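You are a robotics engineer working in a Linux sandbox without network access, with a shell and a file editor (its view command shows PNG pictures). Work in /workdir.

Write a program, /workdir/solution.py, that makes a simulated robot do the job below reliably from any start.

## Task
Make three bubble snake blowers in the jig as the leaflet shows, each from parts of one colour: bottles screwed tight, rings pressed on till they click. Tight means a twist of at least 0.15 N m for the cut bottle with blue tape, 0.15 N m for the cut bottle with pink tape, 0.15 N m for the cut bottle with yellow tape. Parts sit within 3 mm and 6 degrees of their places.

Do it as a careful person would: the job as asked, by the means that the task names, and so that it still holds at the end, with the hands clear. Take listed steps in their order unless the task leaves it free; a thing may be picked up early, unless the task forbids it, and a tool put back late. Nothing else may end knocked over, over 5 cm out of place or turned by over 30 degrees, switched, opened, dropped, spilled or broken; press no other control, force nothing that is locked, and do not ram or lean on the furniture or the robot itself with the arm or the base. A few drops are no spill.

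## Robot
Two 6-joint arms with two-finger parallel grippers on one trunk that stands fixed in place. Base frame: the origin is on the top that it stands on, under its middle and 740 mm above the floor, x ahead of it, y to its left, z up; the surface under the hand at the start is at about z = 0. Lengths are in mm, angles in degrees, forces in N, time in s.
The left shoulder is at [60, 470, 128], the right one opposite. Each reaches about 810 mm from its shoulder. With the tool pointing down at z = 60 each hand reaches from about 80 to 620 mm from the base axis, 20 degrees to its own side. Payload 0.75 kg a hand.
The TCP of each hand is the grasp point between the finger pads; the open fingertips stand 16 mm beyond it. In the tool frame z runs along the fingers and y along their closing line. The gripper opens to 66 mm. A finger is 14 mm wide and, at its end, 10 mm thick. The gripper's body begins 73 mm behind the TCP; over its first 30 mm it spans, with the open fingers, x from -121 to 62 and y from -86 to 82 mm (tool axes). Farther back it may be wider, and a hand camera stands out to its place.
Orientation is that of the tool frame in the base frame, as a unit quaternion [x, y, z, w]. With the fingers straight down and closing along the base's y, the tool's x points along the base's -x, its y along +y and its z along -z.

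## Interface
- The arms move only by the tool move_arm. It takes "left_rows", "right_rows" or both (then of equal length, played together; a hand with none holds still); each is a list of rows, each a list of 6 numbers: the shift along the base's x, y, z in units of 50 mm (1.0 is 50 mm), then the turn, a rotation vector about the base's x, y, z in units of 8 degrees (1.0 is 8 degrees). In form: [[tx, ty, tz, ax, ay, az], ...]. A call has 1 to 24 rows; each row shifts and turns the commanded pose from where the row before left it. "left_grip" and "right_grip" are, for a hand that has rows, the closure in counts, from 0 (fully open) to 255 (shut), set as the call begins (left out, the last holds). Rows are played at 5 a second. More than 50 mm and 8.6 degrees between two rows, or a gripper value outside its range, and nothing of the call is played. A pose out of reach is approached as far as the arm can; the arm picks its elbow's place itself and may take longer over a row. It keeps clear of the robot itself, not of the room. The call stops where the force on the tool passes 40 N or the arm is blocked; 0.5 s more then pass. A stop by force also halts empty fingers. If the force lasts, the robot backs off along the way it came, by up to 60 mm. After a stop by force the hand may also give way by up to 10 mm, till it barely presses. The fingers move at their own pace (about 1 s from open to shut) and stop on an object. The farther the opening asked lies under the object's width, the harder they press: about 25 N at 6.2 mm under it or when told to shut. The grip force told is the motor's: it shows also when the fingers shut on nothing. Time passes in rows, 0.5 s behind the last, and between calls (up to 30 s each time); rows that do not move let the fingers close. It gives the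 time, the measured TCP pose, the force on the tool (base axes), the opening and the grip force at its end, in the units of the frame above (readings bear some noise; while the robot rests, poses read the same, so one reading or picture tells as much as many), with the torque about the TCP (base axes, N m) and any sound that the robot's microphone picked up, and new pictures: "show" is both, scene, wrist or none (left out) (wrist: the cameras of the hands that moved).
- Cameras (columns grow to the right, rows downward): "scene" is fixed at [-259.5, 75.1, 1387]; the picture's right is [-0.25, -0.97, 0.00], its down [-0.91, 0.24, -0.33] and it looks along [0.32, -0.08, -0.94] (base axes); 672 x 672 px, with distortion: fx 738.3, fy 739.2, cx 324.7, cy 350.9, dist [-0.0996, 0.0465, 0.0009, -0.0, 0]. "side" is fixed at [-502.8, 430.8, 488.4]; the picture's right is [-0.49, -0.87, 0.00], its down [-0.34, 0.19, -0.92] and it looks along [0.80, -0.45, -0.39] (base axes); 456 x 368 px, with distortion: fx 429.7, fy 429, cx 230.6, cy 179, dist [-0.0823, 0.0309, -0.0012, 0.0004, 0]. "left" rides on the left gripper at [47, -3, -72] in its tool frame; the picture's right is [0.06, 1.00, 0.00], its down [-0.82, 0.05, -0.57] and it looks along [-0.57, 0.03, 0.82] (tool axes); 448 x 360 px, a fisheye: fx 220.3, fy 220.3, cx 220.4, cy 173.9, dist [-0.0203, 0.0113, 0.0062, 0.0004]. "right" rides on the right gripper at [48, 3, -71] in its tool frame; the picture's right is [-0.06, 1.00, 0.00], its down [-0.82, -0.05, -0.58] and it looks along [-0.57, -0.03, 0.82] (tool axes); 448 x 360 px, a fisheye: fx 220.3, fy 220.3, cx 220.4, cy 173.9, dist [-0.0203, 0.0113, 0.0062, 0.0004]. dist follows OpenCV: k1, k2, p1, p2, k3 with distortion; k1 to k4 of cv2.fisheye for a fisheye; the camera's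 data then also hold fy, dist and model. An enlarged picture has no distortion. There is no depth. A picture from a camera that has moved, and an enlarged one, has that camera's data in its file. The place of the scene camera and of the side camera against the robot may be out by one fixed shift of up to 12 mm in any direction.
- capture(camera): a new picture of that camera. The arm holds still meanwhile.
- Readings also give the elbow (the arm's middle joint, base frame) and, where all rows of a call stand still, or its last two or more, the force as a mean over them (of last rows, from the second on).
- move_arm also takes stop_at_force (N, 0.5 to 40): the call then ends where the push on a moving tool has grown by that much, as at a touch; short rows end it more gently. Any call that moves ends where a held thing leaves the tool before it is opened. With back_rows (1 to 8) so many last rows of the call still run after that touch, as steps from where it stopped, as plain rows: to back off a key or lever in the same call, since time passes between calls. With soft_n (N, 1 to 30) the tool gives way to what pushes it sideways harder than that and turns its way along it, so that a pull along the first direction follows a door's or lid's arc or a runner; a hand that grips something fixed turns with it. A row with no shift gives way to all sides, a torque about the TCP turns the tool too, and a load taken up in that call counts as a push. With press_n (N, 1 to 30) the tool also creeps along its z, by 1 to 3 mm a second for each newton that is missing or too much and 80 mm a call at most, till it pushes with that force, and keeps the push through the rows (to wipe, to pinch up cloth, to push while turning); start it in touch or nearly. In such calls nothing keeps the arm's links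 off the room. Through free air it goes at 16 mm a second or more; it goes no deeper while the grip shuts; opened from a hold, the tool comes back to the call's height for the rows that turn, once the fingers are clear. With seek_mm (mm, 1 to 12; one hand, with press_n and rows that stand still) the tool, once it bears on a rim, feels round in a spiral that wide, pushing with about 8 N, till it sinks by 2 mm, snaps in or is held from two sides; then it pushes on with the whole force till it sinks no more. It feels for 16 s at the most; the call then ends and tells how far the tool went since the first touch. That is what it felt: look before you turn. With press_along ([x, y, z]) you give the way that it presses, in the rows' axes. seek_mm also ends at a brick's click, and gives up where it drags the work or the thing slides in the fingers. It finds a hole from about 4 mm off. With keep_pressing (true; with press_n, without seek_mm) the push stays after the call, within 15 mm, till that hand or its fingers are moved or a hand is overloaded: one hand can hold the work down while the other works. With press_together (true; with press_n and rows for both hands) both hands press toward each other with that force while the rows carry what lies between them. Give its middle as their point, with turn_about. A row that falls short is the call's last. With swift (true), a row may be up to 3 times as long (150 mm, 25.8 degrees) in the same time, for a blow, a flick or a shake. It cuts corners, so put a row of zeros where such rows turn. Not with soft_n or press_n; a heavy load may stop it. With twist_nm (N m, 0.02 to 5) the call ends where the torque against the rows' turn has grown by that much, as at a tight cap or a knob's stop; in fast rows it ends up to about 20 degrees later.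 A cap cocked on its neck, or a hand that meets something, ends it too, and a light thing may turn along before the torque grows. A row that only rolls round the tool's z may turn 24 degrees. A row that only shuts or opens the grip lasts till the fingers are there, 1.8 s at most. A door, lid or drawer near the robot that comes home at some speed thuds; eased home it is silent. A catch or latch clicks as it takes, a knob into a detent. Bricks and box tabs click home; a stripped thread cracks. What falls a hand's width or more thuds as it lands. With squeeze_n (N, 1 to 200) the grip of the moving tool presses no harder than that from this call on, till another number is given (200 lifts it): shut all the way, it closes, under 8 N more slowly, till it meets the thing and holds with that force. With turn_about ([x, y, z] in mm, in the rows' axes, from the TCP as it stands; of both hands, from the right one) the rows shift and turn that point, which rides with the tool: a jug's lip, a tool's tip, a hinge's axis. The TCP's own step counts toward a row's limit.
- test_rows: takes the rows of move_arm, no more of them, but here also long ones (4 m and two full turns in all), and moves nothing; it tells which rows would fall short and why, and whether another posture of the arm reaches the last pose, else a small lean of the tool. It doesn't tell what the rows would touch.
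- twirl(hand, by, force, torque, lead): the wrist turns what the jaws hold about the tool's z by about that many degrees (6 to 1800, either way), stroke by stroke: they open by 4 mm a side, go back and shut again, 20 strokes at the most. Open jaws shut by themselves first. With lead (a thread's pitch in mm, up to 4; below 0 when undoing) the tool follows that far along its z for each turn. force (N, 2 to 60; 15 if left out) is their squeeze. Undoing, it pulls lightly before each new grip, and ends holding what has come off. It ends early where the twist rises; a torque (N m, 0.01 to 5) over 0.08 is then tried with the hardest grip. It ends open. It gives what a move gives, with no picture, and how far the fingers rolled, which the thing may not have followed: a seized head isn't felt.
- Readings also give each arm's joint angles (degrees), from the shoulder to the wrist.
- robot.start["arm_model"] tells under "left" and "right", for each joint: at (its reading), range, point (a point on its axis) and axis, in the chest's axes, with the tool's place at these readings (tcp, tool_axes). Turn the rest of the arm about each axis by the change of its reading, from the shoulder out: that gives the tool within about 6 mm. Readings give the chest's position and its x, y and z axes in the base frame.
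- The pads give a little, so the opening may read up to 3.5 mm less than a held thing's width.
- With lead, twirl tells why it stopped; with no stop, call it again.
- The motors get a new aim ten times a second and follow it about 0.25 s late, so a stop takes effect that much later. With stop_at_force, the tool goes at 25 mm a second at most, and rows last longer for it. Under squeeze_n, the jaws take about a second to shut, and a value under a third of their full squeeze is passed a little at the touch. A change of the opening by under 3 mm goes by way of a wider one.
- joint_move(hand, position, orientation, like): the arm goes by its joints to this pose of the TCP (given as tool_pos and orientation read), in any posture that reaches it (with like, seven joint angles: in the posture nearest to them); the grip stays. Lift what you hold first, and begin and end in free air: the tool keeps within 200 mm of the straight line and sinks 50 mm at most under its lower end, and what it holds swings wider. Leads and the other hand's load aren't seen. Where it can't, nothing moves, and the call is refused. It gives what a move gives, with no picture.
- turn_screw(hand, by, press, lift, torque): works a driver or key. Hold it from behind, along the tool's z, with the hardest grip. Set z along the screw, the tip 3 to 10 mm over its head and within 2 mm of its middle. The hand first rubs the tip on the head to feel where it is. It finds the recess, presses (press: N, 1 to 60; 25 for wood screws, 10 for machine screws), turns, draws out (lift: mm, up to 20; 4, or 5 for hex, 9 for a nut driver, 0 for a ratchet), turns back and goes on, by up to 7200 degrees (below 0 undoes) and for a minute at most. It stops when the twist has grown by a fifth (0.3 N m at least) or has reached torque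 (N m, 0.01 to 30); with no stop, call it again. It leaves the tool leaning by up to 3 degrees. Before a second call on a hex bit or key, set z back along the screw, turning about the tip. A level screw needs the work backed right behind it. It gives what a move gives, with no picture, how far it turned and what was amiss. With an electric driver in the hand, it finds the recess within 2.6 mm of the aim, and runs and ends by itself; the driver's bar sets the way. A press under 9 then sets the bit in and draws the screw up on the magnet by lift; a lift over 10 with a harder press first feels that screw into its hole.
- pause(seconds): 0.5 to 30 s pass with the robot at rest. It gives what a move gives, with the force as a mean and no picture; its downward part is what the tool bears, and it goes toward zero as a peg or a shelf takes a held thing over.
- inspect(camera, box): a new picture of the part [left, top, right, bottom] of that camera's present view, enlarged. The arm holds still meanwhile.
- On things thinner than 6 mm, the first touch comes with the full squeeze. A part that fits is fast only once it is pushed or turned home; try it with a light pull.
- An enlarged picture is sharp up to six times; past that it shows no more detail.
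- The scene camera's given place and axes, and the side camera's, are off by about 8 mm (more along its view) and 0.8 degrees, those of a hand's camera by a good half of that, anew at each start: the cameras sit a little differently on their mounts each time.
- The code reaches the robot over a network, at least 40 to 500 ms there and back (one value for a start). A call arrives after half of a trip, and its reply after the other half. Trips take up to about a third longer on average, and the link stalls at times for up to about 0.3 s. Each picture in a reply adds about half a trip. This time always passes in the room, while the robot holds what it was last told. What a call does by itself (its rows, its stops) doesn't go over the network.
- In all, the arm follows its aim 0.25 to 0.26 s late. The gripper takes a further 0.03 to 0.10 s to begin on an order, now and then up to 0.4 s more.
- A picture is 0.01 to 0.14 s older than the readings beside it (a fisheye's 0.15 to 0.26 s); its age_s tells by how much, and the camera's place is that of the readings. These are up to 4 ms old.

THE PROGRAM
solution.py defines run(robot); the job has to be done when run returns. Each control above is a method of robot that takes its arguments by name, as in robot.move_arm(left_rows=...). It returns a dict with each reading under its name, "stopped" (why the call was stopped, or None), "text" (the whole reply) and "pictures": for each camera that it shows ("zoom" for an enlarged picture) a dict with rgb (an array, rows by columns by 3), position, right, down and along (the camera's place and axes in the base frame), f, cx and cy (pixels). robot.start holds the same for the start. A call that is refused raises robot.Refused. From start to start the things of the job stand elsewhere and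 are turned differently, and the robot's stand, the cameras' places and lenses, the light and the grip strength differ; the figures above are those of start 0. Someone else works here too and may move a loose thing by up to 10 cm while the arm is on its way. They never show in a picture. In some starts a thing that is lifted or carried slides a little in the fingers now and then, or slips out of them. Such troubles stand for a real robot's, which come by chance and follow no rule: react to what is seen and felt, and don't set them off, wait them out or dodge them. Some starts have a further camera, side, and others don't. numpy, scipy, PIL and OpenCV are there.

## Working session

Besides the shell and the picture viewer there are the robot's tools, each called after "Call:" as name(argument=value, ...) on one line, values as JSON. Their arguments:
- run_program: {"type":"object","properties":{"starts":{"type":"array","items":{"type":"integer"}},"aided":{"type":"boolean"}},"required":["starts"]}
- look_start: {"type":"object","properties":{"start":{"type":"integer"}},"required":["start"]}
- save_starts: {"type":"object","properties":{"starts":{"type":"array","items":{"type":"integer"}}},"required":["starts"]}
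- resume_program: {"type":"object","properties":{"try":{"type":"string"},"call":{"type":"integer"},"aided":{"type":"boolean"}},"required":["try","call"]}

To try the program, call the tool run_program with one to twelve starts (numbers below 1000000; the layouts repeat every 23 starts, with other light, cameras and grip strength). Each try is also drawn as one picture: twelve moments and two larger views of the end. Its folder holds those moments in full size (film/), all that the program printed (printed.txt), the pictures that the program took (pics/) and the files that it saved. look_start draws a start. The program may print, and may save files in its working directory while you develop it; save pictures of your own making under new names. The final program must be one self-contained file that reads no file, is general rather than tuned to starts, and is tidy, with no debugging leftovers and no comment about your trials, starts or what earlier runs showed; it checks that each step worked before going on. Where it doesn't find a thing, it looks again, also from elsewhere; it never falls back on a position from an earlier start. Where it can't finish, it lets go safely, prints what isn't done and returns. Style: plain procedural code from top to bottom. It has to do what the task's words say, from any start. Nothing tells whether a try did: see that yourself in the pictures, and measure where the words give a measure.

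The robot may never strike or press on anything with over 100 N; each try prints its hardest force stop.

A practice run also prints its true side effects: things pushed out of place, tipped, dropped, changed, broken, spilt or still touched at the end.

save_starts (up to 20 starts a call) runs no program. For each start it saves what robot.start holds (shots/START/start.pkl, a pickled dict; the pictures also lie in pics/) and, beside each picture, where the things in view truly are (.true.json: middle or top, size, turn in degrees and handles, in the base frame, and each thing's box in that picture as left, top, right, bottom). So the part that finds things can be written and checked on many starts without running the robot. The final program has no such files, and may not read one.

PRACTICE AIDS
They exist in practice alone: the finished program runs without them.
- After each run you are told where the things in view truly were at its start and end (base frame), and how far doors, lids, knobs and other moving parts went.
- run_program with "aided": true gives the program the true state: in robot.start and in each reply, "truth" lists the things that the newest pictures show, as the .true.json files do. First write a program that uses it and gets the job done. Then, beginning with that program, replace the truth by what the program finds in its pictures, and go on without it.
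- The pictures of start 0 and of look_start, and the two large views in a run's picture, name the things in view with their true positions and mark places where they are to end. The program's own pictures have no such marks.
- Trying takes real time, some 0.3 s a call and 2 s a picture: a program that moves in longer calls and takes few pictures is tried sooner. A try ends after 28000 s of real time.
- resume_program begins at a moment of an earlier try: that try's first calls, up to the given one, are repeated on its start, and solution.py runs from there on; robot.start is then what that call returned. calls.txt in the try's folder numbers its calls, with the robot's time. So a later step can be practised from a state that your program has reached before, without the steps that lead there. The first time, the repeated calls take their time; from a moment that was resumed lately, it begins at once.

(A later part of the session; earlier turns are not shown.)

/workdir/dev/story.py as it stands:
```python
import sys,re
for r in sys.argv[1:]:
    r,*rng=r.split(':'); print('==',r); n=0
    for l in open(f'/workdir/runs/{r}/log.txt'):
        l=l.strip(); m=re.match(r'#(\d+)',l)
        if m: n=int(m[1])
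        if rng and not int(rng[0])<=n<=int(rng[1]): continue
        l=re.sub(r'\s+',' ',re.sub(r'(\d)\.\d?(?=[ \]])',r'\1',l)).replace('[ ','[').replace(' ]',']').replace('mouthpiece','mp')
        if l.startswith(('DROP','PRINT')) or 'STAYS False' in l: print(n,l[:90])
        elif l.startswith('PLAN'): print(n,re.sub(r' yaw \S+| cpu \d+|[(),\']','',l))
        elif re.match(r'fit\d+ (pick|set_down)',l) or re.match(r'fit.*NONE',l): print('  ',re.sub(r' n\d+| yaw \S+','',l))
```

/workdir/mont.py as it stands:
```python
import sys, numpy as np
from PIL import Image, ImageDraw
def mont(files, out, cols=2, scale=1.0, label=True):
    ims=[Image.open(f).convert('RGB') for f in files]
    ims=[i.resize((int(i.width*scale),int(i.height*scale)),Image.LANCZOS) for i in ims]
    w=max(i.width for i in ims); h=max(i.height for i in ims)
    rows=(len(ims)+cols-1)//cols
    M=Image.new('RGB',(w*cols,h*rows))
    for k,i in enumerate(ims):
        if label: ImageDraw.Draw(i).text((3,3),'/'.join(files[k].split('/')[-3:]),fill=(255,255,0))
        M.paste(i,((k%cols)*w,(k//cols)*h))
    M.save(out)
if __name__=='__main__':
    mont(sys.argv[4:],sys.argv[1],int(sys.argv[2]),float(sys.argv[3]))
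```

Call:
run_program(starts=[51,54,57,62,64,70], aided=true)

```text
start 51: the program ran to its end; ended at 984 s after 413 calls; force stops 0; side effects: none; picture: runs/038_start51/film.png
truly, at the start (base frame, mm): blue mouthpiece middle [240.0, -24.0, 22.0], turned 1.0 degrees; one-way valve middle [244.0, 80.0, 13.0], turned 120.0 degrees; blue terry hood middle [331.0, -416.0, 11.0], turned 147.0 degrees; pink mouthpiece middle [86.0, -11.0, 22.0], turned -153.0 degrees; one-way valve middle [555.0, 301.0, 13.0], turned -36.0 degrees; pink terry hood middle [103.0, -599.0, 11.0], turned -106.0 degrees; yellow mouthpiece middle [223.0, 146.0, 22.0], turned -10.0 degrees; one-way valve middle [79.0, 102.0, 13.0], turned 9.0 degrees; yellow terry hood middle [216.0, -227.0, 11.0], turned 27.0 degrees; cut bottle with blue tape middle [366.0, -194.0, 58.0], turned 36.0 degrees; blue clamp ring middle [438.0, -311.0, 7.0], turned -38.0 degrees; cut bottle with pink tape middle [200.0, 288.0, 58.0], turned 96.0 degrees; pink clamp ring middle [439.0, -485.0, 7.0], turned -95.0 degrees; cut bottle with yellow tape middle [348.0, 261.0, 72.0], turned 110.0 degrees; yellow clamp ring middle [116.0, -183.0, 7.0], turned -158.0 degrees; peg board middle [323.0, 259.0, 17.0], turned -98.0 degrees
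truly, at the end (base frame, mm): blue mouthpiece middle [305.0, 4.0, 35.0], turned 30.0 degrees; one-way valve middle [306.0, -100.0, 56.0], turned -87.0 degrees; blue terry hood middle [331.0, -416.0, 11.0], turned 147.0 degrees; pink mouthpiece middle [305.0, -100.0, 35.0], turned -150.0 degrees; one-way valve middle [305.0, -205.0, 56.0], turned -156.0 degrees; pink terry hood middle [103.0, -599.0, 11.0], turned -106.0 degrees; yellow mouthpiece middle [305.0, -205.0, 35.0], turned 30.0 degrees; one-way valve middle [306.0, 3.0, 56.0], turned -22.0 degrees; yellow terry hood middle [216.0, -227.0, 11.0], turned 27.0 degrees; cut bottle with blue tape middle [476.0, -224.0, 26.0], turned 103.0 degrees; blue clamp ring middle [438.0, -311.0, 7.0], turned -38.0 degrees; cut bottle with pink tape middle [200.0, 288.0, 58.0], turned 96.0 degrees; pink clamp ring middle [439.0, -485.0, 7.0], turned -95.0 degrees; cut bottle with yellow tape middle [348.0, 261.0, 72.0], turned 110.0 degrees; yellow clamp ring middle [116.0, -183.0, 7.0], turned -158.0 degrees; peg board middle [323.0, 259.0, 17.0], turned -98.0 degrees
149s the held thing left the tool 4
263s the held thing left the tool 3
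376s the held thing left the tool 2
640s the held thing left the tool 1
743s the held thing left the tool 0
984s Not done: blue bottle, pink bottle, yellow bottle, blue hood, pink hood, yellow hood, blue ring, pink ring, yellow ring

start 54: the program ran to its end; ended at 1099 s after 502 calls; force stops 0; side effects: none; picture: runs/038_start54/film.png
truly, at the start (base frame, mm): blue mouthpiece middle [200.0, 318.0, 22.0], turned 74.0 degrees; one-way valve middle [528.0, 73.0, 13.0], turned -130.0 degrees; blue terry hood middle [95.0, -73.0, 11.0], turned 82.0 degrees; pink mouthpiece middle [332.0, 198.0, 22.0], turned 28.0 degrees; one-way valve middle [334.0, 318.0, 13.0], turned -3.0 degrees; pink terry hood middle [206.0, 34.0, 11.0], turned 161.0 degrees; yellow mouthpiece middle [343.0, 404.0, 22.0], turned -70.0 degrees; one-way valve middle [272.0, 117.0, 13.0], turned -138.0 degrees; yellow terry hood middle [188.0, -380.0, 11.0], turned 18.0 degrees; cut bottle with blue tape middle [134.0, 127.0, 58.0], turned -18.0 degrees; blue clamp ring middle [227.0, -199.0, 7.0], turned 69.0 degrees; cut bottle with pink tape middle [224.0, 233.0, 58.0], turned 34.0 degrees; pink clamp ring middle [360.0, -568.0, 7.0], turned -72.0 degrees; cut bottle with yellow tape middle [362.0, 103.0, 58.0], turned 30.0 degrees; yellow clamp ring middle [380.0, -154.0, 7.0], turned 3.0 degrees; peg board middle [414.0, 196.0, 17.0], turned -91.0 degrees
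truly, at the end (base frame, mm): blue mouthpiece middle [305.0, 5.0, 35.0], turned 90.0 degrees; one-way valve middle [304.0, -101.0, 56.0], turned -90.0 degrees; blue terry hood middle [95.0, -73.0, 11.0], turned 82.0 degrees; pink mouthpiece middle [304.0, -100.0, 35.0], turned -90.0 degrees; one-way valve middle [305.0, 7.0, 56.0], turned -131.0 degrees; pink terry hood middle [206.0, 34.0, 11.0], turned 161.0 degrees; yellow mouthpiece middle [305.0, -205.0, 35.0], turned 91.0 degrees; one-way valve middle [305.0, -206.0, 56.0], turned 166.0 degrees; yellow terry hood middle [188.0, -380.0, 11.0], turned 18.0 degrees; cut bottle with blue tape middle [138.0, 227.0, 24.0], turned -151.0 degrees; blue clamp ring middle [227.0, -199.0, 7.0], turned 69.0 degrees; cut bottle with pink tape middle [224.0, 233.0, 58.0], turned 34.0 degrees; pink clamp ring middle [360.0, -568.0, 7.0], turned -72.0 degrees; cut bottle with yellow tape middle [301.0, 91.0, 24.0], turned -75.0 degrees; yellow clamp ring middle [380.0, -154.0, 7.0], turned 3.0 degrees; peg board middle [414.0, 196.0, 17.0], turned -91.0 degrees
92s the held thing left the tool 4
200s the held thing left the tool 3
351s the held thing left the tool 2
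710s the orange valve is not where it was
754s the held thing left the tool 1
890s the held thing left the tool 0
1099s Not done: blue bottle, pink bottle, yellow bottle, blue hood, pink hood, yellow hood, blue ring, pink ring, yellow ring

start 57: the program ran to its end; ended at 1205 s after 416 calls; force stops 0; side effects: none; picture: runs/038_start57/film.png
truly, at the start (base frame, mm): blue mouthpiece middle [299.0, 318.0, 22.0], turned -163.0 degrees; one-way valve middle [374.0, 23.0, 13.0], turned 13.0 degrees; blue terry hood middle [185.0, -189.0, 11.0], turned -139.0 degrees; pink mouthpiece middle [225.0, 496.0, 22.0], turned 76.0 degrees; one-way valve middle [443.0, 16.0, 13.0], turned -27.0 degrees; pink terry hood middle [145.0, -2.0, 11.0], turned -8.0 degrees; yellow mouthpiece middle [245.0, 407.0, 22.0], turned -137.0 degrees; one-way valve middle [245.0, 103.0, 13.0], turned 103.0 degrees; yellow terry hood middle [234.0, -418.0, 11.0], turned -129.0 degrees; cut bottle with blue tape middle [269.0, -41.0, 70.0], turned -77.0 degrees; blue clamp ring middle [46.0, -281.0, 7.0], turned -169.0 degrees; cut bottle with pink tape middle [438.0, -58.0, 58.0], turned 16.0 degrees; pink clamp ring middle [407.0, -257.0, 7.0], turned 36.0 degrees; cut bottle with yellow tape middle [469.0, 346.0, 72.0], turned -55.0 degrees; yellow clamp ring middle [325.0, -426.0, 7.0], turned -90.0 degrees; peg board middle [440.0, 319.0, 17.0], turned -112.0 degrees
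truly, at the end (base frame, mm): blue mouthpiece middle [305.0, 106.0, 35.0], turned 150.0 degrees; one-way valve middle [305.0, 107.0, 56.0], turned -26.0 degrees; blue terry hood middle [185.0, -189.0, 11.0], turned -139.0 degrees; pink mouthpiece middle [305.0, 1.0, 35.0], turned -150.0 degrees; one-way valve middle [271.0, 76.0, 22.0], turned 162.0 degrees; pink terry hood middle [145.0, -2.0, 11.0], turned -8.0 degrees; yellow mouthpiece middle [305.0, -105.0, 35.0], turned -33.0 degrees; one-way valve middle [305.0, 1.0, 56.0], turned 107.0 degrees; yellow terry hood middle [234.0, -418.0, 11.0], turned -129.0 degrees; cut bottle with blue tape middle [269.0, -41.0, 70.0], turned -77.0 degrees; blue clamp ring middle [46.0, -281.0, 7.0], turned -169.0 degrees; cut bottle with pink tape middle [438.0, -58.0, 58.0], turned 16.0 degrees; pink clamp ring middle [407.0, -257.0, 7.0], turned 36.0 degrees; cut bottle with yellow tape middle [469.0, 346.0, 72.0], turned -55.0 degrees; yellow clamp ring middle [325.0, -426.0, 7.0], turned -90.0 degrees; peg board middle [440.0, 319.0, 17.0], turned -112.0 degrees
92s the held thing left the tool 4
267s the held thing left the tool 3
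377s the held thing left the tool 2
758s the held thing left the tool 1
866s the held thing left the tool 0
1014s no way to fit a valve
1064s no way to fit a valve
1134s no way to fit a valve
1205s no way to fit a valve
1205s Not done: yellow valve, blue bottle, pink bottle, yellow bottle, blue hood, pink hood, yellow hood, blue ring, pink ring, yellow ring

start 62: the program ran to its end; ended at 1224 s after 570 calls; force stops 0; side effects: none; picture: runs/038_start62/film.png
truly, at the start (base frame, mm): blue mouthpiece middle [202.0, 269.0, 22.0], turned -14.0 degrees; one-way valve middle [180.0, 106.0, 13.0], turned 136.0 degrees; blue terry hood middle [147.0, -149.0, 11.0], turned 34.0 degrees; pink mouthpiece middle [163.0, -4.0, 22.0], turned -125.0 degrees; one-way valve middle [125.0, 262.0, 13.0], turned -82.0 degrees; pink terry hood middle [14.0, -115.0, 11.0], turned -163.0 degrees; yellow mouthpiece middle [376.0, -111.0, 22.0], turned -63.0 degrees; one-way valve middle [454.0, 239.0, 13.0], turned 63.0 degrees; yellow terry hood middle [449.0, -400.0, 11.0], turned -57.0 degrees; cut bottle with blue tape middle [290.0, 348.0, 58.0], turned 170.0 degrees; blue clamp ring middle [334.0, -371.0, 7.0], turned 120.0 degrees; cut bottle with pink tape middle [342.0, 86.0, 58.0], turned 1.0 degrees; pink clamp ring middle [228.0, -496.0, 7.0], turned 169.0 degrees; cut bottle with yellow tape middle [219.0, 181.0, 58.0], turned 71.0 degrees; yellow clamp ring middle [229.0, -291.0, 7.0], turned 167.0 degrees; peg board middle [365.0, 240.0, 17.0], turned -90.0 degrees
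truly, at the end (base frame, mm): blue mouthpiece middle [255.0, 55.0, 35.0], turned 150.0 degrees; one-way valve middle [255.0, 54.0, 56.0], turned 80.0 degrees; blue terry hood middle [147.0, -149.0, 11.0], turned 34.0 degrees; pink mouthpiece middle [255.0, -50.0, 35.0], turned -152.0 degrees; one-way valve middle [255.0, -50.0, 56.0], turned 178.0 degrees; pink terry hood middle [14.0, -115.0, 11.0], turned -163.0 degrees; yellow mouthpiece middle [255.0, -155.0, 35.0], turned 150.0 degrees; one-way valve middle [255.0, -156.0, 56.0], turned 118.0 degrees; yellow terry hood middle [449.0, -400.0, 11.0], turned -57.0 degrees; cut bottle with blue tape middle [290.0, 348.0, 58.0], turned 170.0 degrees; blue clamp ring middle [334.0, -371.0, 7.0], turned 120.0 degrees; cut bottle with pink tape middle [342.0, 86.0, 58.0], turned 1.0 degrees; pink clamp ring middle [228.0, -496.0, 7.0], turned 169.0 degrees; cut bottle with yellow tape middle [297.0, 157.0, 25.0], turned -146.0 degrees; yellow clamp ring middle [229.0, -291.0, 7.0], turned 167.0 degrees; peg board middle [365.0, 240.0, 17.0], turned -90.0 degrees
95s the held thing left the tool 4
139s the held thing left the tool 3
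255s the held thing left the tool 2
652s the held thing left the tool 1
755s the held thing left the tool 0
996s no way to fit a valve
1089s the fingers did not get down round the orange valve
1104s the fingers did not get down round the orange valve
1119s the fingers did not get down round the orange valve
1224s Not done: blue bottle, pink bottle, yellow bottle, blue hood, pink hood, yellow hood, blue ring, pink ring, yellow ring

start 64: the program ran to its end; ended at 1455 s after 515 calls; force stops 0; side effects: none; picture: runs/038_start64/film.png
truly, at the start (base frame, mm): blue mouthpiece middle [339.0, 79.0, 22.0], turned -119.0 degrees; one-way valve middle [123.0, 137.0, 13.0], turned -25.0 degrees; blue terry hood middle [391.0, -437.0, 11.0], turned 66.0 degrees; pink mouthpiece middle [306.0, 415.0, 22.0], turned -1.0 degrees; one-way valve middle [432.0, 72.0, 13.0], turned -69.0 degrees; pink terry hood middle [287.0, -454.0, 11.0], turned 59.0 degrees; yellow mouthpiece middle [447.0, -20.0, 22.0], turned 82.0 degrees; one-way valve middle [239.0, 265.0, 13.0], turned -120.0 degrees; yellow terry hood middle [141.0, -202.0, 11.0], turned -23.0 degrees; cut bottle with blue tape middle [199.0, 40.0, 58.0], turned 130.0 degrees; blue clamp ring middle [333.0, -573.0, 7.0], turned -47.0 degrees; cut bottle with pink tape middle [217.0, 381.0, 58.0], turned 6.0 degrees; pink clamp ring middle [233.0, -108.0, 7.0], turned -57.0 degrees; cut bottle with yellow tape middle [474.0, 320.0, 58.0], turned 4.0 degrees; yellow clamp ring middle [531.0, -476.0, 7.0], turned 148.0 degrees; leaflet middle [623.0, -95.0, 133.0], turned -89.0 degrees
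truly, at the end (base frame, mm): blue mouthpiece middle [305.0, 5.0, 35.0], turned -150.0 degrees; one-way valve middle [305.0, -101.0, 56.0], turned -51.0 degrees; blue terry hood middle [391.0, -437.0, 11.0], turned 66.0 degrees; pink mouthpiece middle [305.0, -100.0, 35.0], turned 31.0 degrees; one-way valve middle [306.0, -203.0, 56.0], turned -49.0 degrees; pink terry hood middle [287.0, -454.0, 11.0], turned 59.0 degrees; yellow mouthpiece middle [305.0, -205.0, 35.0], turned -30.0 degrees; one-way valve middle [306.0, 5.0, 56.0], turned -134.0 degrees; yellow terry hood middle [141.0, -202.0, 11.0], turned -23.0 degrees; cut bottle with blue tape middle [199.0, 40.0, 58.0], turned 130.0 degrees; blue clamp ring middle [333.0, -573.0, 7.0], turned -47.0 degrees; cut bottle with pink tape middle [217.0, 381.0, 58.0], turned 6.0 degrees; pink clamp ring middle [233.0, -108.0, 7.0], turned -57.0 degrees; cut bottle with yellow tape middle [474.0, 320.0, 58.0], turned 4.0 degrees; yellow clamp ring middle [531.0, -476.0, 7.0], turned 148.0 degrees; peg board middle [422.0, 232.0, 17.0], turned -87.0 degrees
110s the held thing left the tool 4
326s the held thing left the tool 3
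441s the held thing left the tool 2
1077s the held thing left the tool 1
1267s the held thing left the tool 0
1454s Not done: blue bottle, pink bottle, yellow bottle, blue hood, pink hood, yellow hood, blue ring, pink ring, yellow ring

start 70: the program ran to its end; ended at 1149 s after 413 calls; force stops 0; side effects: none; picture: runs/038_start70/film.png
truly, at the start (base frame, mm): blue mouthpiece middle [175.0, 54.0, 22.0], turned -105.0 degrees; one-way valve middle [254.0, 256.0, 13.0], turned 152.0 degrees; blue terry hood middle [154.0, -590.0, 11.0], turned -116.0 degrees; pink mouthpiece middle [580.0, 142.0, 22.0], turned -65.0 degrees; one-way valve middle [40.0, 110.0, 13.0], turned -29.0 degrees; pink terry hood middle [446.0, -18.0, 11.0], turned 158.0 degrees; yellow mouthpiece middle [225.0, -140.0, 22.0], turned 5.0 degrees; one-way valve middle [371.0, -5.0, 13.0], turned -8.0 degrees; yellow terry hood middle [147.0, -236.0, 11.0], turned 60.0 degrees; cut bottle with blue tape middle [390.0, -295.0, 30.0], turned 103.0 degrees; blue clamp ring middle [442.0, -455.0, 7.0], turned -112.0 degrees; cut bottle with pink tape middle [451.0, 361.0, 58.0], turned -32.0 degrees; pink clamp ring middle [428.0, -336.0, 7.0], turned -100.0 degrees; cut bottle with yellow tape middle [259.0, 333.0, 58.0], turned 0.0 degrees; yellow clamp ring middle [397.0, -207.0, 7.0], turned 3.0 degrees; peg board middle [415.0, 190.0, 17.0], turned -90.0 degrees
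truly, at the end (base frame, mm): blue mouthpiece middle [305.0, 5.0, 35.0], turned 30.0 degrees; one-way valve middle [306.0, 9.0, 61.0], turned 3.0 degrees; blue terry hood middle [154.0, -590.0, 11.0], turned -116.0 degrees; pink mouthpiece middle [305.0, -100.0, 35.0], turned -90.0 degrees; one-way valve middle [307.0, -102.0, 60.0], turned -176.0 degrees; pink terry hood middle [113.0, -125.0, 11.0], turned -173.0 degrees; yellow mouthpiece middle [305.0, -205.0, 35.0], turned -150.0 degrees; one-way valve middle [303.0, -206.0, 56.0], turned 32.0 degrees; yellow terry hood middle [147.0, -236.0, 11.0], turned 60.0 degrees; cut bottle with blue tape middle [390.0, -295.0, 30.0], turned 103.0 degrees; blue clamp ring middle [442.0, -455.0, 7.0], turned -112.0 degrees; cut bottle with pink tape middle [451.0, 361.0, 58.0], turned -32.0 degrees; pink clamp ring middle [428.0, -336.0, 7.0], turned -100.0 degrees; cut bottle with yellow tape middle [259.0, 333.0, 58.0], turned 0.0 degrees; yellow clamp ring middle [397.0, -207.0, 7.0], turned 3.0 degrees; peg board middle [415.0, 190.0, 17.0], turned -90.0 degrees
100s the held thing left the tool 4
222s the held thing left the tool 3
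348s stopped in row 7 (right hand): the held thing left the tool; the commanded pose is now the measured one
458s the held thing left the tool 2
776s the held thing left the tool 1
897s the held thing left the tool 0
1149s Not done: blue bottle, pink bottle, yellow bottle, blue hood, pink hood, yellow hood, blue ring, pink ring, yellow ring
```

```bash
cd /workdir; python3 dev/story.py 038_start70 | cut -c1-200 | tail -22; grep -h "stays_at valve\|STAYS" runs/038_start70/log.txt | cut -c1-220
```

```text
200 PLAN mp yellow at [187 -103 20] lean [-25 -51] cost 12 right tilt 31 socket yellow -> [313 -201 12] lean [0 0]
   fit0208 pick mp-yellow ok sup 0.57 match 0.93 moved [2 0 -2] [-0 0 -0] -> [189 -103 18] lean [-25 -51] TRUE [170 -126 19] tilt 90 err [9 2 -0]
237 PLAN valve orange at [44 112 0] lean [0 0] cost 2 left tilt 0 socket blue -> [312 8 41] lean [0 0]
   fit0244 pick valve-orange ok sup 0.56 match 0.94 moved [2 -1 0] [-1 -0 1] -> [47 110 1] lean [-0 1] TRUE [40 110 13] tilt 0 err [7 0 0]
251 DROP orange valve sight_seat [345 -1 83]
253 PRINT the held thing left the tool 1
268 PLAN valve orange at [260 259 -0] lean [0 0] cost 2 left tilt 0 socket blue -> [312 8 41] lean [0 0]
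   fit0273 pick valve-orange ok sup 0.58 match 0.92 moved [1 -0 0] [1 -0 -0] -> [261 259 0] lean [-0 -1] TRUE [254 256 13] tilt 0 err [7 2 -0]
285 DROP orange valve bring_over [311 1 83]
287 PRINT the held thing left the tool 0
   fit0292 stays_at valve-orange NONE sup 0.19 match 0.82 moved [-1 -6 0] [-3 2 0] -> [311 2 42] lean [2 4] TRUE [306 9 61] tilt 46 err [6 -5 -5]
295 PLAN valve orange at [378 -1 0] lean [0 0] cost 2 right tilt 15 socket yellow -> [313 -201 42] lean [0 0]
   fit0302 pick valve-orange ok sup 0.55 match 0.88 moved [1 0 -0] [0 -1 0] -> [379 -0 -0] lean [-1 -0] TRUE [371 -5 13] tilt 0 err [7 4 -1]
326 PLAN hood pink at [452 -13 -0] lean [0 0] cost 11 right tilt 15 socket None -> [120 -120 0] lean [0 0]
   fit0331 pick hood-pink ok sup 0.33 match 0.97 moved [-0 0 -0] [0 -0 0] -> [452 -13 -0] lean [-0 -0] TRUE [446 -18 11] tilt 0 err [6 4 -0]
   fit0352 set_down hood-pink ok sup 0.37 match 0.96 moved [0 -0 -0] [2 0 -0] -> [120 -122 -0] lean [0 -2] TRUE [113 -125 11] tilt 0 err [7 2 -0]
352 PLAN valve orange at [425 -49 14] lean [48 -26] cost 16 right tilt 3 socket None -> [338 -394 13] lean [27 -48]
   fit0358 pick valve-orange ok sup 0.45 match 0.91 moved [1 0 -0] [-0 -1 -1] -> [426 -48 13] lean [48 -27] TRUE [430 -59 10] tilt 104 err [7 4 0]
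   fit0381 set_down valve-orange ok sup 0.45 match 0.91 moved [0 0 0] [0 0 -0] -> [338 -393 13] lean [27 -48] TRUE [334 -408 10] tilt 104 err [10 3 1]
381 PLAN valve orange at [338 -393 13] lean [27 -48] cost 12 right tilt 29 socket pink -> [312 -96 42] lean [0 0]
   fit0386 pick valve-orange ok sup 0.34 match 0.90 moved [0 0 -2] [-0 -0 0] -> [338 -393 11] lean [27 -48] TRUE [334 -408 10] tilt 104 err [10 3 -1]
413 PRINT Not done: blue bottle, pink bottle, yellow bottle, blue hood, pink hood, yellow hood
    STAYS False blue mouthpiece
    STAYS True blue mouthpiece
    STAYS True pink mouthpiece
    STAYS True yellow mouthpiece
    fit0292 stays_at valve-orange NONE n10 sup 0.19 match 0.82 moved [-1.7 -6.3  0.3] [-3.9  2.4  0.3] -> [311.5   2.3  42.6] lean [2.5 4. ] yaw -149.5 TRUE [306   9  61] tilt 46 err [ 6.  -5.8 -5.9]
    fit0295 stays_at valve-orange ok n10 sup 0.28 match 0.83 moved [ 0.4 -2.9  2.1] [ 3.8  0.1 -0.3] -> [313.5   5.7  44.4] lean [ 0.1 -3.7] yaw -150.0 TRUE [306   9  61] tilt 46 err [ 7.5 -4.1 -4.1]
    STAYS True orange valve
    fit0326 stays_at valve-orange ok n10 sup 0.41 match 0.74 moved [-0.5 -1.1 -0.5] [ 0.7 -0.5  0. ] -> [ 311.6 -202.1   43.8] lean [-0.4 -0.7] yaw 30.3 TRUE [ 303 -206   56] tilt 0 err [8.5 3.7 0.3]
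    STAYS True orange valve
    fit0410 stays_at valve-orange ok n10 sup 0.20 match 0.42 moved [-3.1  1.9  2.8] [-0.8  1.1 -0.1] -> [307.5 -93.8  45.6] lean [1.1 0.9] yaw 150.2 TRUE [ 307 -102   60] tilt 31 err [ 0.7  8.4 -1.9]
    STAYS True orange valve
```

```bash
cd /workdir; python3 dev/story.py 038_start57 | cut -c1-200 | tail -12;  grep -h "FOUND" runs/038_start57/log.txt | tail -4 | tr ';' '\n' | grep valve; python3 dev/story.py 038_start62 | cut -c1-200 | tail -18; for s in 51 54 62; do echo $s; grep -h "FOUND\|DROP" runs/038_start$s/log.txt | tr ';' '\n' | grep -E "DROP|bottle.* l[1-9][0-9]" | cut -c1-90 | uniq | head -8; done
```

```text
342 STAYS False orange valve
353 PLAN valve orange at [493 99 -0] lean [0 0] cost 4 left tilt 30 socket pink -> [302 0 42] lean [0 0]
   fit0358 pick valve-orange ok sup 0.51 match 0.95 moved [2 -1 -1] [0 0 0] -> [495 98 -1] lean [0 -0] TRUE [497 100 13] tilt 0 err [-1 -1 -2]
387 PLAN none
387 PRINT no way to fit a valve
398 PLAN none
398 PRINT no way to fit a valve
407 PLAN none
407 PRINT no way to fit a valve
416 PLAN none
416 PRINT no way to fit a valve
416 PRINT Not done: yellow valve, blue bottle, pink bottle, yellow bottle, blue hood, pink hoo
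 orange valve [493. 100.  12.] l0 m1.54
 orange valve [269.  77.  22.] l107 m1.43
 orange valve [269.  76.  23.] l106 m1.42
 orange valve [269.  77.  23.] l107 m1.41
 orange valve [269.  77.  22.] l106 m1.42
   fit0426 pick valve-orange ok sup 0.52 match 0.89 moved [0 -0 0] [0 0 -0] -> [455 430 13] lean [27 -47] TRUE [461 420 10] tilt 104 err [0 0 -0]
457 PLAN none
457 PRINT no way to fit a valve
469 PLAN valve orange at [254 12 25] lean [-17 -53] cost 21 left tilt 19 socket None -> [186 190 13] lean [-27 -48]
   fit0474 pick valve-orange ok sup 0.58 match 0.94 moved [-0 -1 1] [1 -0 0] -> [254 10 26] lean [-16 -53] TRUE [251 0 22] tilt 104 err [-0 -0 2]
478 PRINT the fingers did not get down round the orange valve
478 PLAN valve orange at [254 10 26] lean [-16 -53] cost 28 left tilt 17 socket None -> [192 180 13] lean [-55 0]
   fit0482 pick valve-orange ok sup 0.54 match 0.95 moved [-0 0 0] [0 0 0] -> [253 11 27] lean [-17 -53] TRUE [251 0 22] tilt 104 err [-0 -0 2]
486 PRINT the fingers did not get down round the orange valve
486 PLAN valve orange at [253 11 27] lean [-17 -53] cost 31 left tilt 17 socket None -> [113 130 13] lean [27 -48]
   fit0490 pick valve-orange ok sup 0.55 match 0.95 moved [0 0 -0] [0 0 0] -> [254 11 27] lean [-16 -53] TRUE [251 0 22] tilt 104 err [-0 -0 2]
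494 PRINT the fingers did not get down round the orange valve
494 PLAN valve orange at [254 11 27] lean [-16 -53] cost 35 left tilt 17 socket None -> [113 109 13] lean [27 48]
   fit0498 pick valve-orange ok sup 0.51 match 0.95 moved [-0 0 0] [0 3 0] -> [254 11 27] lean [-17 -53] TRUE [251 0 22] tilt 104 err [-0 -0 2]
   fit0521 set_down valve-orange ok sup 0.53 match 0.94 moved [-0 0 2] [-1 0 -2] -> [113 111 15] lean [30 46] TRUE [121 120 10] tilt 104 err [-1 1 2]
521 PLAN valve orange at [113 111 15] lean [30 46] cost 13 left tilt 30 socket yellow -> [253 -155 42] lean [0 0]
   fit0526 pick valve-orange ok sup 0.40 match 0.89 moved [-0 -0 0] [-0 -1 0] -> [113 111 15] lean [29 46] TRUE [121 120 10] tilt 104 err [-1 1 2]
570 PRINT Not done: blue bottle, pink bottle, yellow bottle, blue hood, pink hood, yellow hood
51
DROP pink mouthpiece sight_seat [167. -54.  57.]
DROP yellow mouthpiece sight_seat [244.  19.  97.]
DROP yellow mouthpiece bring_over [ 295. -205.   89.]
 blue bottle [ 490. -219.   28.] l78 m1.32
DROP orange valve sight_seat [488. 141. 123.]
 blue bottle [ 490. -219.   28.] l78 m1.31
DROP orange valve sight_seat [299.  37. 127.]
 blue bottle [ 490. -219.   28.] l78 m1.32
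54
DROP blue mouthpiece sight_seat [252. 230. 139.]
DROP pink mouthpiece sight_seat [346.  93. 153.]
 yellow bottle [293.  86.  24.] l91 m1.25
 blue bottle [144. 217.  23.] l93 m1.11
DROP yellow mouthpiece sight_seat [ 334. -196.   62.]
 yellow bottle [293.  86.  24.] l91 m1.26
 blue bottle [144. 218.  22.] l93 m1.12
DROP orange valve sight_seat [389. 248.  68.]
62
DROP pink mouthpiece bring_over [252. -50.  55.]
DROP yellow mouthpiece bring_over [ 239. -144.   65.]
DROP blue mouthpiece sight_seat [216. 217. 144.]
 yellow bottle [300. 150.  26.] l85 m1.12
DROP orange valve sight_seat [165. 172.  75.]
 yellow bottle [299. 149.  25.] l86 m1.12
DROP orange valve bring_over [261.  24.  79.]
 yellow bottle [299. 149.  25.] l86 m1.12
```

```bash
cd /workdir; awk '/^#38[6-9]|^#39|^#40|^#410/{p=1} /^#411/{p=0} p' runs/038_start70/log.txt | grep -v "^#" | cut -c1-230; grep -h "calibrated" runs/038_start*/log.txt; cd runs/038_start70; ls fit03[89]* fit04*.jpg | grep jpg | tr '\n' ' '; python3 ../../mont.py /workdir/tmp/c.png 3 0.9 fit0295.jpg fit0326.jpg $(ls fit039*.jpg fit040*.jpg fit041*.jpg)
```

```text
    travel miss [-1.3  0.7  0.2]
    fit0041 pick mouthpiece-blue ok n2 sup 0.53 match 0.95 moved [ 0.7  1.7 -1.5] [ 0.3  0.4 -0.3] -> [212.5  43.5  -1.3] lean [ 0.4 -0.3] yaw 33.5 TRUE [205  39  22] tilt 0 err [ 7.7  4.4 -1.4]
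    settle miss [ 0.6 -1.5  0.2] [-0.4 -0.2 -0.2]
    settle miss [0.1 0.2 0.4] [-0.1 -0.2  0. ]
    travel miss [1.9 0.6 4.2]
    fit0053 sight_seat socket ok n5 sup 0.33 match 0.00 moved [0.4 0.7 0. ] [-0.2 -0.2 -0.2] -> [312.5   9.   -0.7] lean [-0.1  0.2] yaw 30.2 
DROP blue mouthpiece bring_over [305.  20.  69.]
PRINT the held thing left the tool 3
    fit0061 stays_at mouthpiece-blue NONE n10 sup 0.04 match 0.00 moved [-1.8  0.  -0.4] [ 0.4 -0.3  0.1] -> [310.8   9.   11.5] lean [-0.2 -0.3] yaw 30.4 TRUE [246 -41  22] tilt 0 err [64.7 49.9 11.4]
    travel miss [0.8 0.9 1.8]
    fit0065 stays_at mouthpiece-blue NONE n10 sup 0.05 match 0.00 moved [-2.7 -0.8 -0.3] [ 0.2  0.9 -0. ] -> [309.8   8.2  11.6] lean [ 1.  -0.2] yaw 30.3 TRUE [246 -41  22] tilt 0 err [64.2 49.2 11.5]
    travel miss [-0.1  1.9  4. ]
    fit0069 stays_at mouthpiece-blue NONE n10 sup 0.03 match 0.00 moved [-5.4 -0.2 -1.7] [-0.2 -0.  -1.5] -> [307.1   8.8  10.2] lean [0.1 0.2] yaw 28.8 TRUE [246 -41  22] tilt 0 err [61.2 49.9 10.1]
    STAYS False blue mouthpiece
    travel miss [-2.7 -0.2  0.9]
    FOUND of 15: pink hood [453. -14.  11.] l0 m1.69; yellow mouthpiece [ 233. -137.   22.] l0 m1.67; yellow hood [ 155. -233.   12.] l0 m1.66; orange valve [378.  -1.  13.] l0 m1.65; orange valve [ 44. 112.  12.] l0 m1.65; blue h
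CHECKPOINT call 80
    PLAN ('mouthpiece', 'yellow') at [ 232.8 -137.5    0.4] lean [0. 0.] yaw 5.3 cost 5.6 right tilt 15 socket yellow -> [ 313.3 -201.7   12.1] lean [0.1 0.1] yaw 30.3 cpu 229
    travel miss [-1.5 -2.5 -1.6]
    fit0085 pick mouthpiece-yellow ok n2 sup 0.63 match 0.96 moved [ 0.6  1.8 -1.4] [-0.   0.2  0. ] -> [ 233.4 -135.7   -1. ] lean [0.2 0. ] yaw 5.3 TRUE [ 225 -140   22] tilt 0 err [ 8.5  4.3 -1.1]
    settle miss [ 0.2 -1.4  1.7] [-0.2  0.2  0. ]
    settle miss [-0.  -0.7  1. ] [-0.2  0.1 -0. ]
PRINT stopped in row 7 (right hand): the held thing left the tool; the commanded pose is now the measured one
    travel miss [-0.8  0.   6.2]
    FOUND of 15: pink hood [452. -14.  11.] l0 m1.70; yellow hood [ 155. -233.   12.] l0 m1.67; orange valve [ 46. 112.  13.] l0 m1.66; orange valve [378.  -1.  13.] l0 m1.65; blue hood [ 164. -589.   10.] l0 m1.65; blue mouthpiec
CHECKPOINT call 104
    PLAN ('mouthpiece', 'blue') at [253.9 -38.3  -0.1] lean [0. 0.] yaw -4.2 cost 5.6 right tilt 15 socket blue -> [312.1   8.3  11.9] lean [0.1 0.1] yaw 30.3 cpu 280
    travel miss [1.9 2.  2. ]
    fit0109 pick mouthpiece-blue ok n2 sup 0.67 match 0.89 moved [ 0.1  1.6 -1.4] [ 0.1 -0.   1.4] -> [254.  -36.7  -1.6] lean [-0.  -0.1] yaw -2.8 TRUE [246 -41  22] tilt 0 err [ 8.   4.3 -1.7]
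    settle miss [0.6 0.1 1.3] [-0.2 -0.  -0.2]
    settle miss [-0.2 -1.2  0.4] [-0.2  0.1 -0. ]
DROP blue mouthpiece sight_seat [257. -27.  76.]
PRINT the held thing left the tool 2
    travel miss [-2.7 -0.6  3.1]
    FOUND of 15: pink hood [452. -14.  11.] l0 m1.69; yellow hood [ 155. -233.   12.] l0 m1.64; orange valve [ 45. 112.  13.] l0 m1.63; orange valve [378.  -1.  13.] l0 m1.63; blue hood [ 164. -589.   11.] l0 m1.62; blue mouthpiec
CHECKPOINT call 131
    PLAN ('mouthpiece', 'blue') at [257.1 -27.   -0.4] lean [0. 0.] yaw -0.0 cost 5.7 right tilt 15 socket blue -> [312.1   8.3  11.9] lean [0.1 0.1] yaw -29.7 cpu 337
    travel miss [1.5 2.1 2.5]
    fit0136 pick mouthpiece-blue ok n2 sup 0.57 match 0.94 moved [ 0.3  1.8 -1. ] [0.1 0.2 1.6] -> [257.4 -25.2  -1.4] lean [ 0.2 -0.1] yaw 1.6 TRUE [250 -30  22] tilt 0 err [ 7.5  4.7 -1.5]
    settle miss [ 2.6 -0.3  2.3] [-0.5 -0.2 -0.2]
    settle miss [-0.3 -0.6 -2.5] [0.  0.2 0. ]
    travel miss [-1.   0.3 -4.3]
    fit0145 sight_seat socket ok n5 sup 0.34 match 0.00 moved [ 0.1  0.7 -0.4] [ 0.1 -0.1  0. ] -> [312.2   8.9  -1.1] lean [-0.  -0.1] yaw -29.6 
    travel miss [-0.  -0.9  2.2]
    fit0150 measure_in_hand mouthpiece-blue ok n2 sup 0.55 match 0.86 moved [0.1 0.2 1.9] [ 0.2  0.  -5.6] -> [312.3   8.4  61.3] lean [-0.1 -0.4] yaw -35.4 TRUE [305   4  84] tilt 1 err [ 7.3  4.2 -0.8]
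    settle miss [-0.8 -0.8 -0.2] [-0.3  0.1  0.1]
    lower to 11.0 got 9.9 off [-1.  -1.9]
    lower to 1.0 got 1.5 off [-0.4 -0.3]
    fit0166 stays_at mouthpiece-blue ok n2 sup 0.62 match 0.83 moved [ 0.9 -1.2  0.2] [-1.6 -2.1 -0.2] -> [313.2   7.8  11.7] lean [-2.1  1.6] yaw -29.9 TRUE [305   5  35] tilt 0 err [ 7.4  3.4 -1.5]
    STAYS True blue mouthpiece
CHECKPOINT call 166
    PLAN ('mouthpiece', 'pink') at [588.3 146.4  -4.3] lean [0. 0.] yaw 56.9 cost 5.9 left tilt 30 socket pink -> [312.7 -96.7  12. ] lean [0.1 0.1] yaw 30.3 cpu 341
    travel miss [-2.5 -0.1  2.6]
    travel miss [-0.6 -2.7 -5. ]
    fit0173 pick mouthpiece-pink ok n2 sup 0.59 match 0.93 moved [0.3 0.2 2. ] [-0.7  0.  -1.7] -> [588.6 146.7  -2.3] lean [0.  0.7] yaw 55.2 TRUE [580 142  22] tilt 0 err [ 8.6  4.9 -2.4]
    settle miss [ 1.3  2.6 -4.7] [0.5 0.5 0.2]
    settle miss [-1.1  0.4 -1.9] [0.2 0.4 0.1]
    travel miss [ 1.7 -0.7  5.3]
    fit0184 sight_seat socket ok n5 sup 0.34 match 0.00 moved [ 1.6 -0.   0.9] [-0.6 -0.1  0.1] -> [314.3 -96.7   0.3] lean [-0.   0.7] yaw 30.4 
    travel miss [ 0.4 -1.7  3.8]
    fit0188 measure_in_hand mouthpiece-pink ok n2 sup 0.62 match 0.93 moved [ 1.2 -0.7  2.4] [-0.2 -0.3  2.6] -> [ 317.  -100.5   65.7] lean [-0.9  0.9] yaw 32.6 TRUE [ 306 -103   87] tilt 1 err [10.7  2.9  0.6]
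    settle miss [ 0.1  0.4 -2.3] [-0.1  0.2 -0. ]
    lower to 11.0 got 13.1 off [-0.1  0.5]
    lower to 1.0 got 6.1 off [ 0.5 -0.3]
    lower to -3.0 got 3.1 off [ 1. -1.]
    fit0200 stays_at mouthpiece-pink ok n2 sup 0.68 match 0.84 moved [0.2 0.2 0.3] [ 0.3  0.3 -2.4] -> [314.5 -96.6  13.2] lean [ 0.3 -0.3] yaw 27.9 TRUE [ 305 -100   35] tilt 0 err [9.6 3.3 0.1]
    STAYS True pink mouthpiece
CHECKPOINT call 200
    PLAN ('mouthpiece', 'yellow') at [ 187.  -103.9   20.3] lean [-25.  -51.6] yaw -3.5 cost 12.4 right tilt 31 socket yellow -> [ 313.3 -201.7   12.1] lean [0.1 0.1] yaw -29.7 cpu 347
    travel miss [-4.5 -1.6  2. ]
    travel miss [-0.1 -0.1  2.9]
    fit0208 pick mouthpiece-yellow ok n2 sup 0.57 match 0.93 moved [ 2.2  0.3 -2.4] [-0.7  0.7 -0.3] -> [ 189.3 -103.6   18. ] lean [-25.3 -51.4] yaw -40.0 TRUE [ 170 -126   19] tilt 90 err [ 9.6  2.7 -0.9]
    settle miss [ 0.4 -0.3 -0.4] [-0.4  0.2  0.1]
    settle miss [ 0.4 -0.5 -0.1] [-0.3 -0.   0.1]
    travel miss [-0.  -0.1  0.6]
    fit0220 sight_seat socket ok n5 sup 0.35 match 0.00 moved [1.3 0.1 0.3] [-0.6 -0.1  0. ] -> [ 314.6 -201.6   -0.3] lean [-0.1  0.6] yaw -29.7 
    travel miss [ 0.1 -1.   1.1]
    fit0225 measure_in_hand mouthpiece-yellow ok n2 sup 0.46 match 0.91 moved [-0.2  1.  -1.6] [0.8 0.5 0.1] -> [ 314.6 -201.7   57.6] lean [ 0.3 -0.7] yaw -29.5 TRUE [ 304 -205   80] tilt 1 err [10.8  3.  -0.5]
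    settle miss [-0.3 -0.  -1.8] [0. 0. 0.]
    lower to 11.0 got 9.2 off [-0.2 -0.7]
    lower to 1.0 got 1.0 off [ 0.8 -0.1]
    fit0237 stays_at mouthpiece-yellow ok n2 sup 0.60 match 0.81 moved [ 0.5 -0.3 -0.3] [-0.2 -0.5  1.5] -> [ 315.1 -201.9   12. ] lean [-0.4  0.2] yaw -28.2 TRUE [ 305 -205   35] tilt 0 err [ 9.9  3.2 -1.1]
    STAYS True yellow mouthpiece
CHECKPOINT call 237
    PLAN ('valve', 'orange') at [ 44.9 112.2   0.3] lean [0. 0.] yaw -0.8 cost 2.2 left tilt 0 socket blue -> [312.2   8.3  41.9] lean [0.1 0.1] yaw 30.3 cpu 356
    travel miss [-0.8 -0.7  6.4]
    travel miss [-0.4 -1.4  3.1]
    fit0244 pick valve-orange ok n2 sup 0.56 match 0.94 moved [ 2.4 -1.6  0.9] [-1.2 -0.1  1.5] -> [ 47.4 110.6   1.2] lean [-0.1  1.2] yaw 0.7 TRUE [ 40 110  13] tilt 0 err [7.3 0.9 0.7]
    settle miss [0.  0.5 2.7] [ 0.4  0.  -0.4]
    settle miss [-0.2  0.6  0.3] [ 0.2  0.1 -0. ]
DROP orange valve sight_seat [345.  -1.  83.]
PRINT the held thing left the tool 1
    travel miss [-1.7 -0.2  0.7]
    FOUND of 12: orange valve [378.  -1.  13.] l0 m1.64; blue hood [ 164. -588.   11.] l0 m1.64; pink hood [453. -13.  11.] l0 m1.63; orange valve [260. 259.  13.] l0 m1.60; yellow hood [ 156. -233.   11.] l0 m1.59; yellow ring [ 
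CHECKPOINT call 268
    PLAN ('valve', 'orange') at [260.1 259.2  -0.1] lean [0. 0.] yaw -0.6 cost 2.6 left tilt 0 socket blue -> [312.2   8.3  41.9] lean [0.1 0.1] yaw -149.7 cpu 386
    travel miss [-0.3  0.1  1.4]
    fit0273 pick valve-orange ok n2 sup 0.58 match 0.92 moved [ 1.3 -0.1  0.2] [ 1.1 -0.4 -0.8] -> [261.4 259.1   0.2] lean [-0.4 -1.1] yaw -1.4 TRUE [254 256  13] tilt 0 err [ 7.3  2.8 -0.3]
    settle miss [-0.4  1.1  0.6] [0.  0.6 0.1]
    settle miss [-0.6  0.  -1.5] [ 0.2 -0.1  0.2]
    travel miss [  0.3   0.5 -11.1]
    fit0284 sight_seat mouthpiece-blue ok n2 sup 0.64 match 0.91 moved [0.9 0.3 0.4] [ 0.7  0.4 -0.2] -> [313.1   8.6  12.3] lean [ 0.5 -0.6] yaw -29.9 TRUE [305   5  35] tilt 0 err [ 8.3  3.4 -0.8]
DROP orange valve bring_over [311.   1.  83.]
PRINT the held thing left the tool 0
    fit0292 stays_at valve-orange NONE n10 sup 0.19 match 0.82 moved [-1.7 -6.3  0.3] [-3.9  2.4  0.3] -> [311.5   2.3  42.6] lean [2.5 4. ] yaw -149.5 TRUE [306   9  61] tilt 46 err [ 6.  -5.8 -5.9]
    travel miss [ 2.7 -1.   4.4]
    fit0295 stays_at valve-orange ok n10 sup 0.28 match 0.83 moved [ 0.4 -2.9  2.1] [ 3.8  0.1 -0.3] -> [313.5   5.7  44.4] lean [ 0.1 -3.7] yaw -150.0 TRUE [306   9  61] tilt 46 err [ 7.5 -4.1 -4.1]
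    STAYS True orange valve
CHECKPOINT call 295
    PLAN ('valve', 'orange') at [378.   -1.2   0.1] lean [0. 0.] yaw -9.4 cost 2.9 right tilt 15 socket yellow -> [ 313.3 -201.7   42.1] lean [0.1 0.1] yaw 30.3 cpu 395
    travel miss [-0.2 -0.3  1.5]
    travel miss [3.5 1.5 5.4]
    fit0302 pick valve-orange ok n2 sup 0.55 match 0.88 moved [ 1.   0.9 -0.8] [ 0.1 -1.1  0.4] -> [379.   -0.3  -0.8] lean [-1.1 -0.1] yaw -9.0 TRUE [371  -5  13] tilt 0 err [ 7.7  4.7 -1.3]
    settle miss [-1.  -1.1 -2.2] [-1.2  0.6 -0.1]
    settle miss [-1.  -0.4 -0.5] [-0.2 -0.2  0.1]
    travel miss [ 0.9 -1.4  7.5]
    fit0312 sight_seat mouthpiece-yellow ok n2 sup 0.49 match 0.86 moved [-1.2  0.7  2.3] [ 0.1 -0.1  0.3] -> [ 312.1 -201.    14.3] lean [-0.  0.] yaw -29.4 TRUE [ 305 -205   35] tilt 0 err [7.1 4.  1.2]
    travel miss [-0.  -0.6  2.2]
    fit0316 measure_in_hand valve-orange ok n2 sup 0.54 match 0.91 moved [-0.1 -0.5  1.5] [-1.1  2.1 -1.1] -> [ 312.  -202.2   85.7] lean [1.6 0.7] yaw 29.3 TRUE [ 303 -206   99] tilt 1 err [ 9.4  4.  -0.8]
    settle miss [ 0.3  0.2 -0.7] [ 0.  -0.2  0.2]
    lower to 8.0 got 6.4 off [-0.4 -1.1]
    lower to 1.0 got 1.0 off [-0.2 -0.8]
    fit0326 stays_at valve-orange ok n10 sup 0.41 match 0.74 moved [-0.5 -1.1 -0.5] [ 0.7 -0.5  0. ] -> [ 311.6 -202.1   43.8] lean [-0.4 -0.7] yaw 30.3 TRUE [ 303 -206   56] tilt 0 err [8.5 3.7 0.3]
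    STAYS True orange valve
CHECKPOINT call 326
    PLAN ('hood', 'pink') at [452.6 -13.2  -0.3] lean [0. 0.] yaw 11.0 cost 11.2 right tilt 15 socket None -> [ 120. -120.    0.] lean [0. 0.] yaw 40.0 cpu 405
    travel miss [-1.   1.  -1.8]
    fit0331 pick hood-pink ok n10 sup 0.33 match 0.97 moved [-0.3  0.2 -0.6] [ 0.5 -0.2  0.8] -> [452.3 -13.   -0.9] lean [-0.2 -0.5] yaw 11.8 TRUE [446 -18  11] tilt 0 err [ 6.3  4.9 -0.9]
    settle miss [-0.6 -1.8 -1.9] [-0.4  0.7 -0.2]
    settle miss [-0.1  0.9 -1.6] [ 0.2 -0.2  0.3]
    travel miss [-0.6  0.4  8.9]
    fit0342 measure_in_hand hood-pink ok n22 sup 0.34 match 0.96 moved [-0.1  1.6 -1.4] [ 3.2 -0.2 -0.8] -> [ 119.5 -117.3   40.8] lean [-0.6 -4.5] yaw 39.3 TRUE [ 112 -121   53] tilt 1 err [ 7.4  2.8 -1.3]
    settle miss [ 0.4 -0.3  0.1] [-0.1 -0.1 -0.1]
    lower to 3.0 got 2.3 off [ 0.5 -1.8]
    lower to -3.0 got -1.5 off [ 0.4 -1.5]
    fit0352 set_down hood-pink ok n2 sup 0.37 match 0.96 moved [ 0.1 -0.5 -0.6] [ 2.   0.4 -0.4] -> [ 120.5 -122.    -0.6] lean [ 0.4 -2. ] yaw 39.6 TRUE [ 113 -125   11] tilt 0 err [ 7.5  2.6 -0.6]
CHECKPOINT call 352
    PLAN ('valve', 'orange') at [425.9 -49.2  14.4] lean [ 48.8 -26.1] yaw 141.9 cost 16.8 right tilt 3 socket None -> [ 338.9 -394.5   13. ] lean [ 27.9 -48.3] yaw 120.0 cpu 419
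    travel miss [2.6 3.2 7.3]
    fit0358 pick valve-orange ok n2 sup 0.45 match 0.91 moved [ 1.   0.9 -0.8] [-0.9 -1.  -1.1] -> [426.9 -48.3  13.5] lean [ 48.5 -27.2] yaw 141.1 TRUE [430 -59  10] tilt 104 err [7.5 4.8 0.6]
    settle miss [-0.3  0.2 -3.2] [-0.8  0.9 -0.2]
    settle miss [-0.7  0.1  1.2] [ 0.1 -0.1 -0.2]
    travel miss [-0.   1.5  3.1]
    fit0371 measure_in_hand valve-orange ok n2 sup 0.50 match 0.90 moved [-0.1  0.1 -2. ] [-0.3 -0.2 -0.4] -> [ 338.6 -392.9   51.7] lean [ 27.6 -48.6] yaw 118.3 TRUE [ 334 -407   49] tilt 103 err [10.6  3.5  0. ]
    settle miss [ 0.2  0.4 -0.3] [-0.1 -0.1 -0. ]
    lower to 3.0 got 1.7 off [-2.4 -0.2]
    lower to -3.0 got -1.6 off [-1.5 -0.1]
    fit0381 set_down valve-orange ok n2 sup 0.45 match 0.91 moved [0.8 0.8 0.9] [ 0.3  0.8 -0.5] -> [ 338.2 -393.8   13.9] lean [ 27.3 -48.5] yaw 121.6 TRUE [ 334 -408   10] tilt 104 err [10.1  3.6  1. ]
CHECKPOINT call 381
    PLAN ('valve', 'orange') at [ 338.2 -393.8   13.9] lean [ 27.3 -48.5] yaw 121.6 cost 12.2 right tilt 29 socket pink -> [312.8 -96.7  42. ] lean [0.1 0.1] yaw 150.3 cpu 425
    travel miss [ 1.5 -0.2  2.5]
    fit0386 pick valve-orange ok n10 sup 0.34 match 0.90 moved [ 0.4  0.  -2.1] [-0.6 -0.9  0. ] -> [ 338.6 -393.8   11.8] lean [ 27.5 -48.7] yaw 119.4 TRUE [ 334 -408   10] tilt 104 err [10.6  3.6 -1. ]
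    settle miss [-0.8  0.2  3.4] [ 0.2  0.6 -0.1]
    settle miss [ 0.7 -0.8  4.1] [ 0.2 -0.4  0. ]
    travel miss [2.6 0.2 5.6]
    fit0397 sight_seat mouthpiece-pink ok n2 sup 0.57 match 0.78 moved [-2.1  1.   0.9] [ 0.7  0.7 -2.5] -> [310.6 -95.8  12.9] lean [ 0.8 -0.6] yaw 27.8 TRUE [ 305 -100   35] tilt 0 err [ 5.9  4.  -0.2]
    travel miss [-0.1  1.5 -5.5]
    fit0401 measure_in_hand valve-orange ok n2 sup 0.50 match 0.87 moved [0.2 0.1 0.1] [ 1.7 -0.9  0.4] -> [310.2 -94.1  75.4] lean [-0.1 -1.4] yaw 150.5 TRUE [302 -97  88] tilt 1 err [ 8.2  2.6 -0.1]
    settle miss [-0.3  0.6 -1.4] [-0.1 -0.  -0. ]
    lower to 8.0 got 11.8 off [ 3.6 -0.2]
    lower to 1.0 got 4.4 off [ 6.8 -3.9]
    fit0410 stays_at valve-orange ok n10 sup 0.20 match 0.42 moved [-3.1  1.9  2.8] [-0.8  1.1 -0.1] -> [307.5 -93.8  45.6] lean [1.1 0.9] yaw 150.2 TRUE [ 307 -102   60] tilt 31 err [ 0.7  8.4 -1.9]
    STAYS True orange valve
    calibrated [13, 22] [array([ 0.1,  0.1,  0. , -3.4,  1.2, -1.6]), array([ 0.9,  0.1, -0.1, -1.8, -1.8,  1.5])]
    calibrated [26, 25] [array([-0.4, -0.2, -0. ,  1.7, -0.3,  3.2]), array([-0.6, -0.1, -0.2,  0.7,  1.2, -0.6])]
    calibrated [27, 13] [array([-0.8,  0.1, -0.1,  2.5,  0.3, -1.8]), array([-1.2,  0.1, -0.4,  4.1,  1.2,  4.3])]
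    calibrated [13, 23] [array([ 0.8,  0.2, -0. , -2.2, -0.1,  2.1]), array([ 0.9,  0.3, -0.2, -2.7, -0.1, -0.1])]
    calibrated [16, 23] [array([ 0.1,  0.7, -0.2, -2.9,  1.7,  0.6]), array([-0.4, -0.8,  0.4,  2.7, -0.7,  1. ])]
    calibrated [16, 33] [array([ 0.8,  0.2, -0.1, -3.5, -1.8, -4.4]), array([ 0.1,  0.2, -0.3,  0.8, -2.6,  0.5])]
fit0381.jpg fit0386.jpg fit0397.jpg fit0401.jpg fit0410.jpg 
```

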